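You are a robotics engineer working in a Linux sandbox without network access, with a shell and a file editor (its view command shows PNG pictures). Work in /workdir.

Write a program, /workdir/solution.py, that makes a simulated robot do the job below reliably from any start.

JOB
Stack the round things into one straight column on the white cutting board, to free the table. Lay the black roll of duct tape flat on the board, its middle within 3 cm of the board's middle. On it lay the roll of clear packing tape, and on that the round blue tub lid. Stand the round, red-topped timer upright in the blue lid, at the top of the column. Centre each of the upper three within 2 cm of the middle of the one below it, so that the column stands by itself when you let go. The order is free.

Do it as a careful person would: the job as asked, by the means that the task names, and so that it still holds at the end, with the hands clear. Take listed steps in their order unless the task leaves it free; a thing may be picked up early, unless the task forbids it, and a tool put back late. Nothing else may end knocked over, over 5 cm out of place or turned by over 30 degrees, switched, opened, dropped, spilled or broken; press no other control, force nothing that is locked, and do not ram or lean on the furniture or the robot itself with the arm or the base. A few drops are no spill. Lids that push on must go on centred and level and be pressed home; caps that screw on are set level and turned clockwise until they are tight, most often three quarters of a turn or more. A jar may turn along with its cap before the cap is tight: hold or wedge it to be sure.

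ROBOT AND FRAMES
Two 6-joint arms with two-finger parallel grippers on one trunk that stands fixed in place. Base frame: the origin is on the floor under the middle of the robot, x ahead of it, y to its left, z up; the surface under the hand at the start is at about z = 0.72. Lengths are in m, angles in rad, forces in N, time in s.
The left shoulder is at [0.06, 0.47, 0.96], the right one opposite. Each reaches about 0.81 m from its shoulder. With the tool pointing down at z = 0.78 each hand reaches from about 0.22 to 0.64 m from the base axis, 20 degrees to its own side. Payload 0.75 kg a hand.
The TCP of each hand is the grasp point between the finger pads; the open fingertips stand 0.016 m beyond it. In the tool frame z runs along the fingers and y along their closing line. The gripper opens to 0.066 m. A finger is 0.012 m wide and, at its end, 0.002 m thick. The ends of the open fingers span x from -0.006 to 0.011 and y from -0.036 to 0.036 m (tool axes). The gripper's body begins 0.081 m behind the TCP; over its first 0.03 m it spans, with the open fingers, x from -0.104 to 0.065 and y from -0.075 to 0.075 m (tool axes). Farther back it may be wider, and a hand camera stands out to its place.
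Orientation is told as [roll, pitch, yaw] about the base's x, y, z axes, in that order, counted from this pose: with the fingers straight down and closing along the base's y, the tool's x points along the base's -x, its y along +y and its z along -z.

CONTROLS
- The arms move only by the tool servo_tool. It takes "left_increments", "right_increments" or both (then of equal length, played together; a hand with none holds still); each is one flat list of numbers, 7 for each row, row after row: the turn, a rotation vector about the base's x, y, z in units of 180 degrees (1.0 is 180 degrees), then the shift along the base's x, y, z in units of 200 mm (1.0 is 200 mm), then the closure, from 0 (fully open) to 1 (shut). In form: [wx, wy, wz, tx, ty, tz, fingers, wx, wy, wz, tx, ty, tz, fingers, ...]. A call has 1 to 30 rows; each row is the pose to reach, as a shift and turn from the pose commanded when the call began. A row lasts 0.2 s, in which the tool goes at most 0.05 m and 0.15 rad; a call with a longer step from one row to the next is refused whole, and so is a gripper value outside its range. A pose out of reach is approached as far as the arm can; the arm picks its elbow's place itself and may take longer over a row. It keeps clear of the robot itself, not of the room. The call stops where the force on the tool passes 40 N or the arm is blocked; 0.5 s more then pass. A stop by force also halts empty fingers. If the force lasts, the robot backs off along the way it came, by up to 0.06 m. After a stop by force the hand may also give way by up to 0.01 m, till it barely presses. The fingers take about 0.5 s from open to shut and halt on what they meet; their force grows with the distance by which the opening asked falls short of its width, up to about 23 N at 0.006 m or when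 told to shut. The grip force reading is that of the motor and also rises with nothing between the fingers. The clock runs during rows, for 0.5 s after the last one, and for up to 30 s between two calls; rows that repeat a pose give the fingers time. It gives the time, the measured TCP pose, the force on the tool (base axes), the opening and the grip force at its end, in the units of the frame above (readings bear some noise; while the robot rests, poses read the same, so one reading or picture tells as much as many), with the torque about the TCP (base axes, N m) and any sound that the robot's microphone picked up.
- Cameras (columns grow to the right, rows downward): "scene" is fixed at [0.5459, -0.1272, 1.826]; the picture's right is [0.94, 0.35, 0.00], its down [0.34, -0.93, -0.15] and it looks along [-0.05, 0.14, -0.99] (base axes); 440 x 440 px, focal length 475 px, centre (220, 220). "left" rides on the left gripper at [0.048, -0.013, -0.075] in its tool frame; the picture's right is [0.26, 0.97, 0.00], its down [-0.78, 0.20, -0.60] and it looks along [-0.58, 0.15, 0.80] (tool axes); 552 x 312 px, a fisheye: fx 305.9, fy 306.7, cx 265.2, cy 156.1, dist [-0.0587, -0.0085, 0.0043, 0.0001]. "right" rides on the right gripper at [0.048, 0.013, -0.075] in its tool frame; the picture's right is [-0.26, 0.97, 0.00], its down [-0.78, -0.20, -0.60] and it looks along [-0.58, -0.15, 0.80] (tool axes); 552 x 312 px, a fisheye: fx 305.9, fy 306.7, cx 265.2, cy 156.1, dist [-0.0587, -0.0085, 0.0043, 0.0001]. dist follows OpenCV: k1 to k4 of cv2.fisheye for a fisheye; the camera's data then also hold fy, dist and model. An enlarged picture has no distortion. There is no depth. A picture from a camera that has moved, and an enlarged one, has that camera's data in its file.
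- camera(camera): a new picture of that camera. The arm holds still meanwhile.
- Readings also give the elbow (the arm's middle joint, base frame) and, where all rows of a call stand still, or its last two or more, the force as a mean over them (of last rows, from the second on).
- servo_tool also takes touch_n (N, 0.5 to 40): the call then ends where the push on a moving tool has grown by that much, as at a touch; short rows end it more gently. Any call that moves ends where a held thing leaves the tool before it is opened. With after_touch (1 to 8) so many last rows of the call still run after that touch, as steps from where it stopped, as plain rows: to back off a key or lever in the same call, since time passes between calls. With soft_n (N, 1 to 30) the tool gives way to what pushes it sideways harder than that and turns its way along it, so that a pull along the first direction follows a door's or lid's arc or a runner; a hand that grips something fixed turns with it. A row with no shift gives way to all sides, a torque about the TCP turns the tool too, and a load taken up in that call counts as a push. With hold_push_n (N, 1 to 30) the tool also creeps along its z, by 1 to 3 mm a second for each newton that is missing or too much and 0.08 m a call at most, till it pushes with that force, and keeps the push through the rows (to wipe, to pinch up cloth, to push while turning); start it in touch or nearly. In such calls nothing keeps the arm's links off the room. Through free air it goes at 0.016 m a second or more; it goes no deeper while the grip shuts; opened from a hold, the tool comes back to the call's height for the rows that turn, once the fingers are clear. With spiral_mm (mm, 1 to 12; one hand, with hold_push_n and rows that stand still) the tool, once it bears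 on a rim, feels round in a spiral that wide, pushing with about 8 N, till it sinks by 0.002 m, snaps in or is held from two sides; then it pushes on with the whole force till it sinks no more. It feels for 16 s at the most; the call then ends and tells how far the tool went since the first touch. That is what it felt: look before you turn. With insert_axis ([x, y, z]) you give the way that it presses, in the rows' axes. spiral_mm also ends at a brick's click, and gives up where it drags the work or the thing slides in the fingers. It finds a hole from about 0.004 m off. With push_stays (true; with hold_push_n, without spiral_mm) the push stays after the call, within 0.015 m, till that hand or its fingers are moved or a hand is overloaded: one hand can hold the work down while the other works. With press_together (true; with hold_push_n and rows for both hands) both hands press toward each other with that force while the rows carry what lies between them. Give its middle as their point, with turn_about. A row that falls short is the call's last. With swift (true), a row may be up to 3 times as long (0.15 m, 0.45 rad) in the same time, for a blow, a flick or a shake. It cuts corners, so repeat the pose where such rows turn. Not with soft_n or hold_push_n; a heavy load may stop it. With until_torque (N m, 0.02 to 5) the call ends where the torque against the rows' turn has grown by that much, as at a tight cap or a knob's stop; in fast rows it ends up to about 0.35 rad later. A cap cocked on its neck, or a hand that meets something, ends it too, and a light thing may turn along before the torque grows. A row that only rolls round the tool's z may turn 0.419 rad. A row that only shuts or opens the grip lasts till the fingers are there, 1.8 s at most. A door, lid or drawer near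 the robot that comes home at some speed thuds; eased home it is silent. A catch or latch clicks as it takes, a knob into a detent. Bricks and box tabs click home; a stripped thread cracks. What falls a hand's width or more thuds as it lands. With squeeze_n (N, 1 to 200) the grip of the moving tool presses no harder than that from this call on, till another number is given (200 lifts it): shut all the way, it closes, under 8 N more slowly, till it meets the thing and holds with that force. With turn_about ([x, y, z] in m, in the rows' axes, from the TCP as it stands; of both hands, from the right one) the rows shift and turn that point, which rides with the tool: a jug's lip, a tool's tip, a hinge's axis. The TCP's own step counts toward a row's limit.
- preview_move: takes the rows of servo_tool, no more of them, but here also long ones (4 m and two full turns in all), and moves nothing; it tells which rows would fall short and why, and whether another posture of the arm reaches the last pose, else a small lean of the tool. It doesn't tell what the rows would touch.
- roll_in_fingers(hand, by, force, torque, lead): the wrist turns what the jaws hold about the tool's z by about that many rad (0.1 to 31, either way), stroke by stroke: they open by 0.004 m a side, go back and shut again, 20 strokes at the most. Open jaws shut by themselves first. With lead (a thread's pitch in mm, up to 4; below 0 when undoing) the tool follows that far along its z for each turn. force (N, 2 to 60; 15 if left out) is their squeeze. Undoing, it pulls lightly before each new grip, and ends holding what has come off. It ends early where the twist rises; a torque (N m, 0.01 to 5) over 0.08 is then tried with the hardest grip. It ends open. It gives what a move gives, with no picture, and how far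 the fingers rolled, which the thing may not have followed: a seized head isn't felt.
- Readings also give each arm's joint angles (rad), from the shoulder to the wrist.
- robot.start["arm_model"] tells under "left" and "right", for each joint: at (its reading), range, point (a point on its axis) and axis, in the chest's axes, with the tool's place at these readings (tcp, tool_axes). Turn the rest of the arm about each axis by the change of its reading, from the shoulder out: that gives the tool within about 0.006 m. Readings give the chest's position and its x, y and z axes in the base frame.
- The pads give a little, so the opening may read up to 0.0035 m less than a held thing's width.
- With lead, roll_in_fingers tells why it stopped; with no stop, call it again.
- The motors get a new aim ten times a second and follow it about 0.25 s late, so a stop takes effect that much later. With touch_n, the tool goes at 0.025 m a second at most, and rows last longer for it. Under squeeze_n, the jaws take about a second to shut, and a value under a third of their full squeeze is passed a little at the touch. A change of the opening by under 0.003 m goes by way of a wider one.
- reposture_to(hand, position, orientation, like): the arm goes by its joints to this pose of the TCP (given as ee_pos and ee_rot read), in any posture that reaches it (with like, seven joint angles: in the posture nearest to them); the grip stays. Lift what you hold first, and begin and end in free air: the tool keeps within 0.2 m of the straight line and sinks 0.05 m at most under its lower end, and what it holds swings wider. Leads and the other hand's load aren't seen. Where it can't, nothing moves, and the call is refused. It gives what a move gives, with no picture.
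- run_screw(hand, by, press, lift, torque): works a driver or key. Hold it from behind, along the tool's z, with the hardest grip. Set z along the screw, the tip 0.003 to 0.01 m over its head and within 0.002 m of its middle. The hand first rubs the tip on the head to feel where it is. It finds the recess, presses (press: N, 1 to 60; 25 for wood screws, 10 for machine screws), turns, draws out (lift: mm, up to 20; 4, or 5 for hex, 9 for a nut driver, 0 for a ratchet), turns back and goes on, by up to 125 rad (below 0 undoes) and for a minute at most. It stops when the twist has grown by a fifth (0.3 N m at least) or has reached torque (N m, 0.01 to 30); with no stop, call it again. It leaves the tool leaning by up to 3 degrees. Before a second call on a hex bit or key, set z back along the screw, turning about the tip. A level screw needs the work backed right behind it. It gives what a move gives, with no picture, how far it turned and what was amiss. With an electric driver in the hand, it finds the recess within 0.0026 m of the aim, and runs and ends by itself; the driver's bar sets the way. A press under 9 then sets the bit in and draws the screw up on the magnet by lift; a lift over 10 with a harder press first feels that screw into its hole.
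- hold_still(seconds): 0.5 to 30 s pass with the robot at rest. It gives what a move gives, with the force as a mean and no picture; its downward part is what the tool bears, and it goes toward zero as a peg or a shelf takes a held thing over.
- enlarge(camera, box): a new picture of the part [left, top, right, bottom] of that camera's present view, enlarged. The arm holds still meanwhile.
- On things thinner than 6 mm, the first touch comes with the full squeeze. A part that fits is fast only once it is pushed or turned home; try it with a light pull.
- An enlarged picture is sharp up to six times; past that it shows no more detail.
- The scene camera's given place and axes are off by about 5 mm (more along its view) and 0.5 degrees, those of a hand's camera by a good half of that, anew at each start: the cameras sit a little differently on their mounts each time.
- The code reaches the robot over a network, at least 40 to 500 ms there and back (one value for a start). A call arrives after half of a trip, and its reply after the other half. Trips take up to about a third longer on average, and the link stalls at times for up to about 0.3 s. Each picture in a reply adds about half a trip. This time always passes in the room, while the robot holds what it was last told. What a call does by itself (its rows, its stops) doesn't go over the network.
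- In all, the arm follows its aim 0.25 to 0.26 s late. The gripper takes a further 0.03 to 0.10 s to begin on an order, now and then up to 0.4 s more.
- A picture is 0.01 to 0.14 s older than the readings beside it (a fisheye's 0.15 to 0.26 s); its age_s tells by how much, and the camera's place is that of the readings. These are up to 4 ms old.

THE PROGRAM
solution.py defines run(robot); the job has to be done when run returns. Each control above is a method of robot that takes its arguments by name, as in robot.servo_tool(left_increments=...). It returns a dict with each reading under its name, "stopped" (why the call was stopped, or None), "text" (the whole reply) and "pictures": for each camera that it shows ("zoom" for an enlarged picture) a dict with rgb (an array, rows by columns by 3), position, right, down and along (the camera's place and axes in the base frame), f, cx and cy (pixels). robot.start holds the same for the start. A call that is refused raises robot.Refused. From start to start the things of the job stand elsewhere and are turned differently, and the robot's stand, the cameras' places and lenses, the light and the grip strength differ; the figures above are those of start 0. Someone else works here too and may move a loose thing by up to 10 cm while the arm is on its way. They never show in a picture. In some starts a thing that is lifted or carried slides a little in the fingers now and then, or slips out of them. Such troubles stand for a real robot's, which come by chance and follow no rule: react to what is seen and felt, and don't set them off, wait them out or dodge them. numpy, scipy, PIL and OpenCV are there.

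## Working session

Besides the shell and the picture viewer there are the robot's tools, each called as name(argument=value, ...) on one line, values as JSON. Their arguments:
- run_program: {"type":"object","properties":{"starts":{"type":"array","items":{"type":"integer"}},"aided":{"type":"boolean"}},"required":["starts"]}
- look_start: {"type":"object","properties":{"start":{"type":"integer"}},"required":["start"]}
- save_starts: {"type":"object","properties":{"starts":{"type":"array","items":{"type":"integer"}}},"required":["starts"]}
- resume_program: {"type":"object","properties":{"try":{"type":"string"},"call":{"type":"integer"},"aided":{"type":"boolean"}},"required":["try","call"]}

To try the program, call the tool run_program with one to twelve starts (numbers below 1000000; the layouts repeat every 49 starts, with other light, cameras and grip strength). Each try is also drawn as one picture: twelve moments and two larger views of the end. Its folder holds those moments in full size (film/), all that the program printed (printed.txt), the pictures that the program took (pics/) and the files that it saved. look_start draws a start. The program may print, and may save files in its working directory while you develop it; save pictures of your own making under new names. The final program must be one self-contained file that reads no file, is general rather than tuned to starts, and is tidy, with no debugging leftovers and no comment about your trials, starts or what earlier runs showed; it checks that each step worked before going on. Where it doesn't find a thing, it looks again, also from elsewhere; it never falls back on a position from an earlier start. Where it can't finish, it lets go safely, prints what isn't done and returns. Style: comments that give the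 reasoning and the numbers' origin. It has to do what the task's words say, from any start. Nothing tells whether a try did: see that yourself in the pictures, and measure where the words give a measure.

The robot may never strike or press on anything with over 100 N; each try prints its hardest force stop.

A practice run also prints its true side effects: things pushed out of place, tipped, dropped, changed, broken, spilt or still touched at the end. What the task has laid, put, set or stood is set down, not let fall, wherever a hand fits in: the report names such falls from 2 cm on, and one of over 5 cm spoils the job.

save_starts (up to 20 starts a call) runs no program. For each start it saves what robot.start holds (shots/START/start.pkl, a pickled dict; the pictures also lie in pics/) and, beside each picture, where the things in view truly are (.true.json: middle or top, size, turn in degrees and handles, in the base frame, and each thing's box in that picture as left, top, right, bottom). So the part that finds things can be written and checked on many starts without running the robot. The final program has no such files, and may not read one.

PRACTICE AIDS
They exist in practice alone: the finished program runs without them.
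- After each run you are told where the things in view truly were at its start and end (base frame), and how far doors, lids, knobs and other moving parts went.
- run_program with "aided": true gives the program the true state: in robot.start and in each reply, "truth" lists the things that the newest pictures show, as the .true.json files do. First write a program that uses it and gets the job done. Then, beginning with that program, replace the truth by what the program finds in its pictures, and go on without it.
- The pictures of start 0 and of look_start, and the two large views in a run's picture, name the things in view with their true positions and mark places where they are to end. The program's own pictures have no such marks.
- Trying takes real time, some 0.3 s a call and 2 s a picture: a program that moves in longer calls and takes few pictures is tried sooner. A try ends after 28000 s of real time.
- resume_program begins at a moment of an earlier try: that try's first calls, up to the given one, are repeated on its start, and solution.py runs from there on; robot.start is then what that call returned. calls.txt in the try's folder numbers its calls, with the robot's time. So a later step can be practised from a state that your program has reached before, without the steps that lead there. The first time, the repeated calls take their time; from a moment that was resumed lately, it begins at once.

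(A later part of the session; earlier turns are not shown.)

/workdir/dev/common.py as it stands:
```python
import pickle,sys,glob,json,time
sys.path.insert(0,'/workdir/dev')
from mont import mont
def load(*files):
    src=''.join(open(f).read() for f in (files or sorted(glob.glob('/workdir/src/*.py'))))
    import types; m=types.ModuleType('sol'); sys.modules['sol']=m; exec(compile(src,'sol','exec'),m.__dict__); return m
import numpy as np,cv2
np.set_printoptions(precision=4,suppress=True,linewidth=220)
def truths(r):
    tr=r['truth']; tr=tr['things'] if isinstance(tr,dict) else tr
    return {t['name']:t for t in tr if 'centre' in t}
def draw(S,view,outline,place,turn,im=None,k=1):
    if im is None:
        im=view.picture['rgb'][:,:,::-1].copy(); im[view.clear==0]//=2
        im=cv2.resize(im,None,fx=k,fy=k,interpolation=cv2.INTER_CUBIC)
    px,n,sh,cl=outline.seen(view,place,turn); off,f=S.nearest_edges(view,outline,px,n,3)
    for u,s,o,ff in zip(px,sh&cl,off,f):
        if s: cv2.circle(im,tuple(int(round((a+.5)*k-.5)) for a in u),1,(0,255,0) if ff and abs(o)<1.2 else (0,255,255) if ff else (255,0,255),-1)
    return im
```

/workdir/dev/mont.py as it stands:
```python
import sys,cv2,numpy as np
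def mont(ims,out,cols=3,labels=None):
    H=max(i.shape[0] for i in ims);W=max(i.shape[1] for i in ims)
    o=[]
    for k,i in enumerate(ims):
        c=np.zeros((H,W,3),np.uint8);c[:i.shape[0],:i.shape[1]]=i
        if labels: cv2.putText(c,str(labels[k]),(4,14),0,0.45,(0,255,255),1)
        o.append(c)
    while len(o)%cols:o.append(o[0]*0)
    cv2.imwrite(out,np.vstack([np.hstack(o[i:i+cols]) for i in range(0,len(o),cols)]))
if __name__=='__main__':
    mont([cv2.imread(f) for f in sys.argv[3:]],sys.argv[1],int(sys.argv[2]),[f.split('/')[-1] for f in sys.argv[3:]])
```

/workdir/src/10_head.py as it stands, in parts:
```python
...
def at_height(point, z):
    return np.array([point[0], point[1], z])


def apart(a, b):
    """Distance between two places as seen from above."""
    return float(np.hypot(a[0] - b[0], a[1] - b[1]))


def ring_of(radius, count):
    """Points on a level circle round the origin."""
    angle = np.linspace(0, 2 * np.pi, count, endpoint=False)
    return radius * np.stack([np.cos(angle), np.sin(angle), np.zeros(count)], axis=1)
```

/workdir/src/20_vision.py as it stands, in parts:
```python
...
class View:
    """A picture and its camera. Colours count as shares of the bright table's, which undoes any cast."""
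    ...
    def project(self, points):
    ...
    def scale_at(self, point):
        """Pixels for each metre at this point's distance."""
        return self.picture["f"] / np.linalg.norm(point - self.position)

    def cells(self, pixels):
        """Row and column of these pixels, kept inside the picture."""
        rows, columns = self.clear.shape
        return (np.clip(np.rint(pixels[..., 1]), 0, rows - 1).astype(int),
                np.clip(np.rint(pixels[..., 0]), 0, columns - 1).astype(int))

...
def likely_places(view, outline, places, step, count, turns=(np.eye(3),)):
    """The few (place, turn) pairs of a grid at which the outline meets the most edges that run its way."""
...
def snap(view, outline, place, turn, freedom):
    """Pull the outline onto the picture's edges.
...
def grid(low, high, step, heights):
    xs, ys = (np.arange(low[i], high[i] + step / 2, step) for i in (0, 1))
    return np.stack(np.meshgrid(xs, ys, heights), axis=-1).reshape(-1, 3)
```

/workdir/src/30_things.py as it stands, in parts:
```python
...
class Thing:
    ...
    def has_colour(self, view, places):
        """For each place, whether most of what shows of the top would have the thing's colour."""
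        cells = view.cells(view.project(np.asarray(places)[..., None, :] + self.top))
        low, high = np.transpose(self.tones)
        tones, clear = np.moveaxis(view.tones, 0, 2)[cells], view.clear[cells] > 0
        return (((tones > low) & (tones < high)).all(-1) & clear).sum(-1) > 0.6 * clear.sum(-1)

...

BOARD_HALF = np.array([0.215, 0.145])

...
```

```bash
cd /workdir/dev && cat > v4.py <<'E'
from common import *
S=load(*[f'/workdir/src/{n}.py' for n in('10_head','20_vision','30_things')])
from scipy.spatial.transform import Rotation as Rot
N={'duct tape':S.DUCT_TAPE,'packing tape roll':S.PACKING_TAPE,'tub lid':S.LID,'kitchen timer':S.TIMER}
G=S.grid([.15,-.7],[.95,.7],.008,[.72]);out={n:[] for n in N};tt={n:0 for n in N};ims=[];B=[]
for i in range(int(sys.argv[1]),39,2):
    s=pickle.load(open(f'/workdir/shots/{i}/start.pkl','rb'));v=S.View(s['pictures']['scene'])
    T={t['name']:t for t in json.load(open(f'/workdir/shots/{i}/pics/000_scene.true.json'))['things'] if t.get('centre')}
    for n,th in N.items():
        t0=time.time();c=S.likely_places(v,th.outline,G[th.has_colour(v,G)],.008,5);tt[n]+=time.time()-t0
        d=[S.apart(p,T[n]['centre']) for p,_ in c];k=[j for j,x in enumerate(d) if x<.035]
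        out[n].append(f"{i}:{k[0] if k else 'X'}")
        if not k or k[0]>0:
            im=draw(S,v,th.outline,S.at_height(T[n]['centre'],.72),np.eye(3));im=draw(S,v,th.outline,c[0][0],np.eye(3),im) if c else im;ims.append(im)
    t0=time.time()
    turns=[Rot.from_euler('z',a).as_matrix() for a in np.radians(np.arange(-90,90,5))]
    c=S.likely_places(v,S.BOARD,S.grid([.3,-.35],[.8,.35],.015,[S.BOARD_Z]),.015,3,turns)
    f=max([S.snap(v,S.BOARD,p,R,np.array([.02,.02,.01,0,0,.1])) for p,R in c],key=lambda f:f.support)
    print(i,'board',f'{f.support:.2f} {f.in_view:.2f}',np.round((f.place-S.at_height(T['cutting board']['centre'],S.BOARD_Z))*1000),round(np.degrees(np.arctan2(f.turn[1,0],f.turn[0,0])),1),T['cutting board']['yaw'],round(time.time()-t0,1))
    B.append(draw(S,v,S.BOARD,f.place,f.turn))
for n in N: print(n,round(tt[n]/20,2),' '.join(out[n]))
if ims: mont(ims,f'a{sys.argv[1]}.png',4)
mont(B[:8],f'b{sys.argv[1]}.png',4)
E
export OMP_NUM_THREADS=1 OPENBLAS_NUM_THREADS=1; (python v4.py 0 > o0.txt & python v4.py 1 > o1.txt; wait); cat o0.txt o1.txt
```

```text
0 board 0.50 1.00 [  5. 316.  10.] 1.1 -88.0 3.4
2 board 0.94 1.00 [10. 21. 74.] 1.8 -88.0 3.3
4 board 0.57 1.00 [-162.  438.   15.] -89.7 -88.0 2.9
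6 board 1.00 1.00 [18.  9. 62.] 4.7 -85.0 2.5
8 board 0.94 1.00 [  5. -17.  49.] 3.0 -88.0 3.3
10 board 0.81 1.00 [ 1. -4. 55.] -0.9 89.0 2.8
12 board 0.85 1.00 [-4.  4. 76.] 2.4 -88.0 2.3
14 board 0.97 1.00 [ 7.  1. 82.] -5.1 85.0 2.7
16 board 0.88 1.00 [ 5. -8. 65.] 5.2 95.0 2.3
18 board 0.76 1.00 [-11. -13.  86.] -6.7 -97.0 2.6
20 board 0.99 1.00 [  9. -12.  61.] -3.5 -94.0 3.2
22 board 0.94 1.00 [-10.   7.  59.] 1.5 92.0 3.4
24 board 0.91 1.00 [-2.  9. 68.] 0.2 -90.0 3.6
26 board 0.97 1.00 [14.  2. 65.] 2.0 -88.0 3.2
28 board 0.91 1.00 [-10.  -5.  66.] 3.7 -87.0 3.0
30 board 0.90 1.00 [ 9. 11. 82.] -1.4 -92.0 4.1
32 board 0.90 1.00 [ -3. -20.  61.] 2.7 -88.0 2.6
34 board 0.94 1.00 [ 6. 12. 68.] 2.4 -88.0 2.9
36 board 0.50 1.00 [ 91. -21.  -3.] -85.3 -85.0 2.8
38 board 0.96 1.00 [18. -5. 55.] -3.9 86.0 2.5
duct tape 1.01 0:0 2:0 4:0 6:0 8:0 10:0 12:0 14:0 16:0 18:0 20:0 22:0 24:0 26:0 28:0 30:0 32:0 34:0 36:0 38:0
packing tape roll 3.36 0:0 2:0 4:0 6:0 8:0 10:0 12:0 14:0 16:0 18:0 20:0 22:0 24:0 26:0 28:0 30:0 32:0 34:0 36:0 38:0
tub lid 0.15 0:0 2:0 4:0 6:0 8:0 10:0 12:0 14:0 16:0 18:0 20:0 22:0 24:0 26:0 28:0 30:0 32:0 34:0 36:0 38:0
kitchen timer 0.14 0:0 2:0 4:0 6:0 8:0 10:0 12:0 14:0 16:0 18:0 20:0 22:0 24:0 26:0 28:0 30:0 32:0 34:0 36:0 38:0
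1 board 0.59 1.00 [-34. 348. -13.] 0.3 -88.0 3.3
3 board 0.90 1.00 [21.  5. 63.] 2.1 -88.0 3.5
5 board 0.91 1.00 [-7. 29. 74.] 1.1 -89.0 2.6
7 board 0.85 1.00 [ 6.  8. 69.] -3.1 -93.0 2.8
9 board 0.90 1.00 [-5. 11. 57.] 2.7 -88.0 3.3
11 board 1.00 1.00 [ 6. 17. 63.] 2.8 -88.0 2.5
13 board 1.00 1.00 [-0. -3. 73.] 1.9 -88.0 2.9
15 board 0.72 1.00 [12. -1. 81.] 0.7 91.0 2.3
17 board 1.00 1.00 [18. -2. 59.] 3.2 -88.0 2.3
19 board 0.93 1.00 [  9. -14.  67.] 2.1 -88.0 2.3
21 board 0.90 1.00 [ 5. -7. 69.] 2.6 93.0 2.3
23 board 0.87 1.00 [-19.  -1.  66.] 2.6 -88.0 2.7
25 board 0.85 1.00 [ 7. -3. 62.] 2.8 -88.0 3.3
27 board 1.00 1.00 [24.  0. 61.] 2.2 -88.0 4.0
29 board 0.69 1.00 [-4. 11. 64.] 1.2 91.0 3.7
31 board 0.91 1.00 [ 13. -16.  57.] 2.5 -88.0 2.9
33 board 0.91 1.00 [-6. -9. 65.] 2.6 -88.0 2.7
35 board 1.00 1.00 [12. -8. 66.] -2.7 -93.0 2.8
37 board 0.87 1.00 [-3. 21. 75.] 2.4 -88.0 2.7
duct tape 0.95 1:0 3:0 5:0 7:0 9:0 11:0 13:0 15:0 17:0 19:0 21:0 23:0 25:0 27:0 29:0 31:0 33:0 35:0 37:0
packing tape roll 3.2 1:0 3:0 5:0 7:0 9:0 11:1 13:0 15:0 17:0 19:0 21:0 23:0 25:0 27:0 29:0 31:0 33:0 35:0 37:0
tub lid 0.13 1:0 3:0 5:0 7:0 9:0 11:0 13:0 15:0 17:0 19:0 21:0 23:0 25:0 27:0 29:0 31:0 33:0 35:0 37:0
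kitchen timer 0.14 1:0 3:0 5:0 7:0 9:0 11:0 13:0 15:0 17:0 19:0 21:0 23:0 25:0 27:0 29:0 31:0 33:0 35:0 37:0
```

```bash
cd /workdir/dev && sed -i 's/BOARD_HALF = np.array(\[0.215, 0.145\])/BOARD_HALF = np.array([0.23, 0.157])/' ../src/30_things.py && sed -i 's/    for n,th in N.items():/    for n,th in {}.items():/' v4.py && export OMP_NUM_THREADS=1 OPENBLAS_NUM_THREADS=1; (python v4.py 0 > o0.txt & python v4.py 1 > o1.txt; wait); cat o0.txt o1.txt | grep board | cut -d' ' -f1,3- | paste - - 
```

```text
0 1.00 1.00 [-8.  3. -5.] 2.7 -88.0 3.4	2 0.96 1.00 [-13.   1.   3.] 2.0 -88.0 3.0
4 0.93 1.00 [2. 4. 1.] 2.8 -88.0 3.2	6 1.00 1.00 [ 6. -8. -8.] 4.8 -85.0 3.3
8 0.94 1.00 [ -9.  -8. -21.] 3.0 -88.0 3.0	10 0.79 1.00 [ -5.  -9. -16.] -0.7 89.0 3.2
12 0.87 1.00 [ 3.  5. -3.] 2.6 -88.0 3.4	14 0.97 1.00 [-10.  -3.  10.] -5.0 85.0 3.4
16 0.88 1.00 [-17. -13.  -6.] 5.3 95.0 3.4	18 0.94 1.00 [ 0. -2. -4.] -6.8 -97.0 3.4
20 0.99 1.00 [-11.  -6. -10.] -3.4 -94.0 3.5	22 0.94 1.00 [ -5.  11. -21.] 1.7 92.0 3.3
24 0.90 1.00 [ 9.  3. -4.] 0.4 -90.0 3.5	26 0.99 1.00 [-2. -6. -7.] 2.1 -88.0 3.4
28 0.91 1.00 [-8. -2. -7.] 3.7 -87.0 2.5	30 0.91 1.00 [1. 8. 3.] -1.3 -92.0 2.5
32 0.88 1.00 [-9. -5. -7.] 2.5 -88.0 2.5	34 0.94 1.00 [-6. -4. -7.] 2.4 -88.0 2.5
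36 0.90 1.00 [  4. -17.   2.] 4.8 -85.0 2.7	38 0.96 1.00 [ -1. -11. -14.] -3.8 86.0 2.6
1 1.00 1.00 [ 5.  3. -5.] 2.5 -88.0 2.5	3 0.88 1.00 [ 1.  0. -9.] 2.1 -88.0 2.2
5 0.93 1.00 [ 2.  9. -5.] 1.2 -89.0 2.2	7 0.88 1.00 [-10.   7.  -1.] -2.8 -93.0 2.2
9 0.90 1.00 [  0.  -1. -13.] 2.9 -88.0 2.3	11 1.00 1.00 [-3. -4. -6.] 2.8 -88.0 2.3
13 1.00 1.00 [-8.  7.  3.] 1.9 -88.0 2.4	15 0.91 1.00 [  6. -21.  -9.] 0.9 91.0 2.1
17 1.00 1.00 [-7. -1. -8.] 3.2 -88.0 2.2	19 0.97 1.00 [  1. -18.  -2.] 1.8 -88.0 2.1
21 0.90 1.00 [20.  4. -3.] 2.8 93.0 2.7	23 0.87 1.00 [-15.   3.  -6.] 2.7 -88.0 2.3
25 0.88 1.00 [-3.  3. -9.] 2.9 -88.0 2.3	27 1.00 1.00 [  6. -10. -10.] 2.3 -88.0 2.2
29 1.00 1.00 [-14.   8. -14.] 1.1 91.0 2.4	31 0.91 1.00 [ -0. -12. -14.] 2.7 -88.0 3.2
33 0.94 1.00 [-10.  -2.  -6.] 2.6 -88.0 3.0	35 1.00 1.00 [-5. -3. -4.] -2.7 -93.0 3.6
37 0.87 1.00 [-5.  2. -4.] 2.7 -88.0 3.8	
```

```bash
cd /workdir/dev && python - <<'E'
from common import *
s=pickle.load(open('/workdir/shots/0/start.pkl','rb'))
m=s['arm_model']['right']
for k in m: print(k,np.array(m[k]).tolist() if k!='point' and k!='axis' else np.round(m[k],3).tolist())
print([k for k in s if k not in('pictures','arm_model')])
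from collections import defaultdict
D=defaultdict(list)
for i in range(39):
    seen=set()
    for c in('scene','left','right'):
        for t in json.load(open(f'/workdir/shots/{i}/pics/000_{c}.true.json'))['things']:
            if t.get('centre') and t['name'] not in seen: seen.add(t['name']);D[t['name']].append((t['centre'],t.get('size')))
for n,v in D.items(): 
    c=np.array([a for a,b in v]);print(n,len(v),c.min(0),c.max(0),v[0][1])
print([np.round(pickle.load(open(f'/workdir/shots/{i}/start.pkl','rb'))['chest position'],3).tolist() for i in range(0,39,6)])
E
python mont.py a.png 3 $(for i in 1 7 15 21 30 36; do echo /workdir/shots/$i/pics/000_scene.png; done)
```

```text
at [1.08734, 0.51958, 0.0, 1.2987, 0.00244, 1.3371, 1.08542]
range [[-3.05433, 3.05433], [-1.81514, 1.22173], [0.0, 0.0], [0.03491, 3.10669], [-3.05433, 3.05433], [-1.8326, 2.19911], [-3.05433, 3.05433]]
point [[0.06, -0.47, -0.048], [0.06, -0.47, 0.0], [0.06, -0.47, 0.0], [0.153, -0.292, 0.231], [0.243, -0.121, 0.182], [0.288, -0.035, 0.157], [0.288, -0.036, 0.053]]
axis [[0.0, 0.0, 1.0], [-0.885, 0.465, 0.0], [0.0, 0.0, 0.0], [-0.885, 0.465, 0.0], [0.451, 0.858, -0.245], [-0.885, 0.465, 0.002], [-0.008, -0.011, -1.0]]
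slides [False, False, False, False, False, False, False]
tcp [0.2869, -0.037, -0.0423]
tool_axes [[-1.0, -0.0005, 0.0077], [-0.0005, 0.9999, -0.0109], [-0.0077, -0.0109, -0.9999]]
['stopped', 'text', 'time_s', 'left_ee_pos', 'left_ee_rot', 'left_contact_force', 'left_moment', 'left_width', 'left_finger_force', 'left_joint angles', 'left_elbow', 'right_ee_pos', 'right_ee_rot', 'right_contact_force', 'right_moment', 'right_width', 'right_finger_force', 'right_joint angles', 'right_elbow', 'chest position', 'chest axes']
duct tape 39 [0.473 0.17  0.744] [0.754 0.399 0.744] [0.115, 0.115, 0.048]
packing tape roll 39 [0.32  0.144 0.744] [0.563 0.391 0.744] [0.105, 0.105, 0.048]
tub lid 39 [ 0.487 -0.444  0.729] [ 0.723 -0.269  0.729] [0.11, 0.108, 0.018]
kitchen timer 39 [ 0.313 -0.474  0.737] [ 0.545 -0.231  0.737] [0.062, 0.062, 0.034]
cutting board 39 [ 0.438 -0.178  0.726] [0.588 0.057 0.726] [0.314, 0.46, 0.012]
loose tape end 31 [0.259 0.086 0.744] [0.508 0.443 0.744] None
steel ruler 38 [0.408 0.029 0.721] [0.506 0.214 0.721] [0.383, 0.032, 0.002]
tape strip 10 [0.494 0.323 0.72 ] [0.594 0.523 0.72 ] [0.03, 0.048, 0.001]
timer dial 39 [ 0.313 -0.474  0.768] [ 0.545 -0.231  0.768] None
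pencil 19 [ 0.33  -0.565  0.724] [ 0.48  -0.365  0.724] [0.172, 0.008, 0.008]
end of the front tape strip 3 [0.504 0.351 0.72 ] [0.604 0.45  0.72 ] None
cardboard strip 3 [ 0.575 -0.485  0.722] [ 0.575 -0.435  0.722] [0.09, 0.024, 0.003]
tape machine cover 2 [ 0.363 -0.605  0.799] [ 0.363 -0.555  0.799] None
three-cornered cardboard offcut 1 [0.745 0.17  0.722] [0.745 0.17  0.722] [0.12, 0.06, 0.003]
tape machine 1 [ 0.408 -0.555  0.76 ] [ 0.408 -0.555  0.76 ] [0.144, 0.237, 0.08]
[[-0.0, 0.0, 0.96], [0.0, 0.0, 0.96], [-0.0, 0.0, 0.96], [-0.0, -0.0, 0.96], [-0.0, -0.0, 0.96], [-0.0, -0.0, 0.96], [0.0, -0.0, 0.96]]
```

View /workdir/dev/a.png

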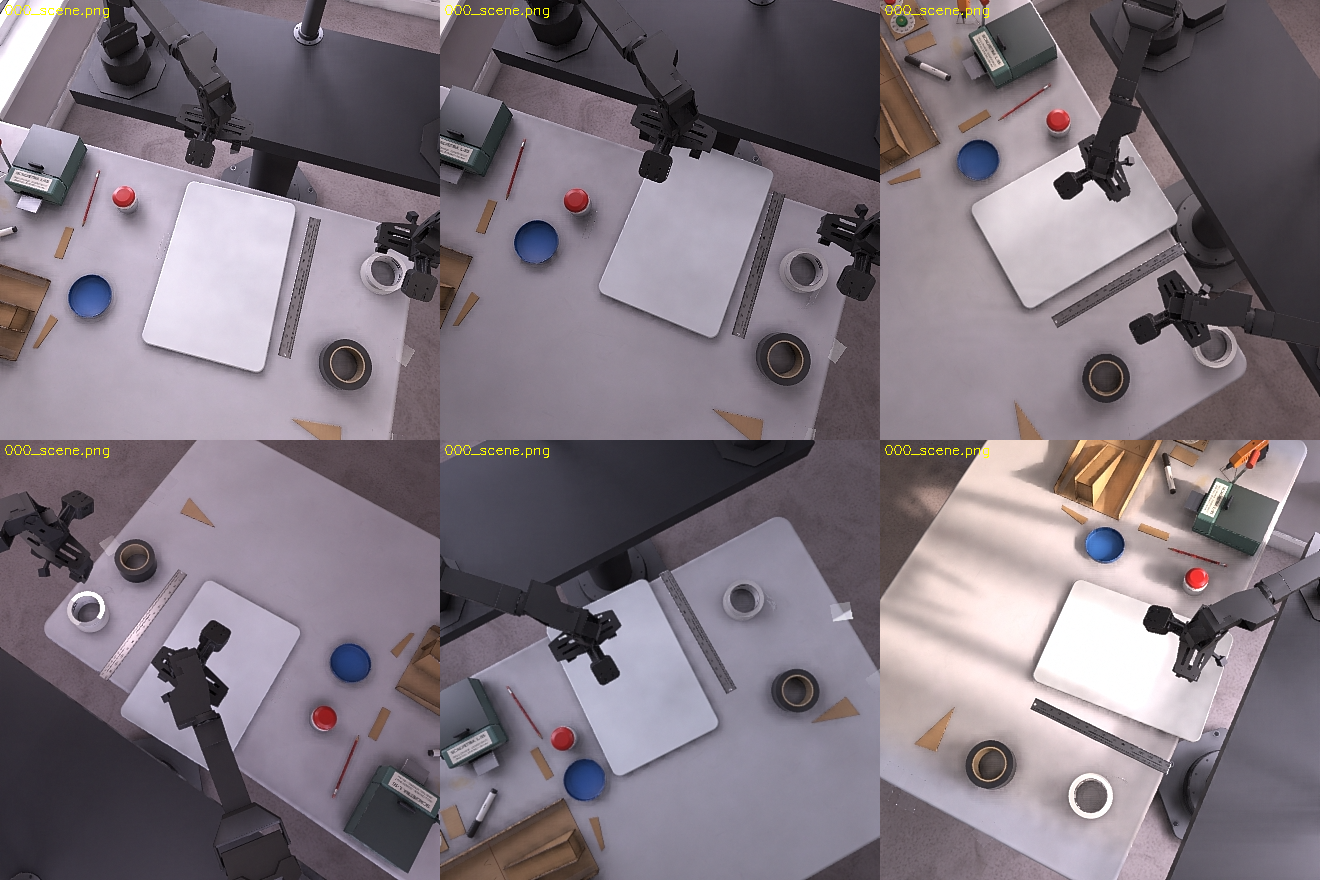

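```bash
cd /workdir/dev && cat > v5.py <<'E'
from common import *
S=load(*[f'/workdir/src/{n}.py' for n in('10_head','20_vision','30_things')])
it=pickle.load(open('items.pkl','rb'));ims=[]
def clutter(view,thing,place):
    grey=view.tones[0]
    detail=np.abs(grey-cv2.GaussianBlur(grey,(0,0),2.5))/(cv2.GaussianBlur(grey,(0,0),2.5)+.2)
    marks=(detail>max(6*np.median(detail),.005)).astype(np.float32)
    rims=np.concatenate([S.ring_of(thing.radius+.004,24)+place+z*S.UP for z in(0,thing.height)])
    cv2.fillConvexPoly(marks,cv2.convexHull(view.project(rims).astype(np.int32)),0)
    return marks,np.median(detail)
for n,th in(('packing tape roll',S.PACKING_TAPE),('tub lid',S.LID)):
  for st,k,pic,pos,ax,cl,F,fr,t in it[n]:
    if k!='zoom':continue
    v=S.View(pic);f=th.fit(v,S.grid(t-.04,t+.04,.003,[.72]),.003,np.array([.01,.01,.01,.03,.03,0]))
    m,md=clutter(v,th,f.place);print(st,round(float(md),4),end='; ')
    im=pic['rgb'][:,:,::-1].copy();im[m>0]=(0,0,255)
    b=cv2.GaussianBlur(m,(0,0),.012*v.scale_at(f.place))
    P=f.place+S.ring_of(th.wall+.03,36)+.02*S.UP
    for u,c in zip(v.project(P),b[v.cells(v.project(P))]): cv2.circle(im,tuple(int(a) for a in u),int(1+40*np.sqrt(c)/2),(0,255,0),1)
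    ims.append(im)
mont(ims,'a.png',4)
E
rm a.png; python v5.py
```

```text
2 0.002; 3 0.0028; 6 0.0019; 9 0.0024; 10 0.0026; 13 0.0022; 18 0.0022; 19 0.0026; 2 0.0021; 3 0.0018; 6 0.0019; 9 0.002; 10 0.0017; 13 0.0026; 18 0.0021; 19 0.0015; 
```

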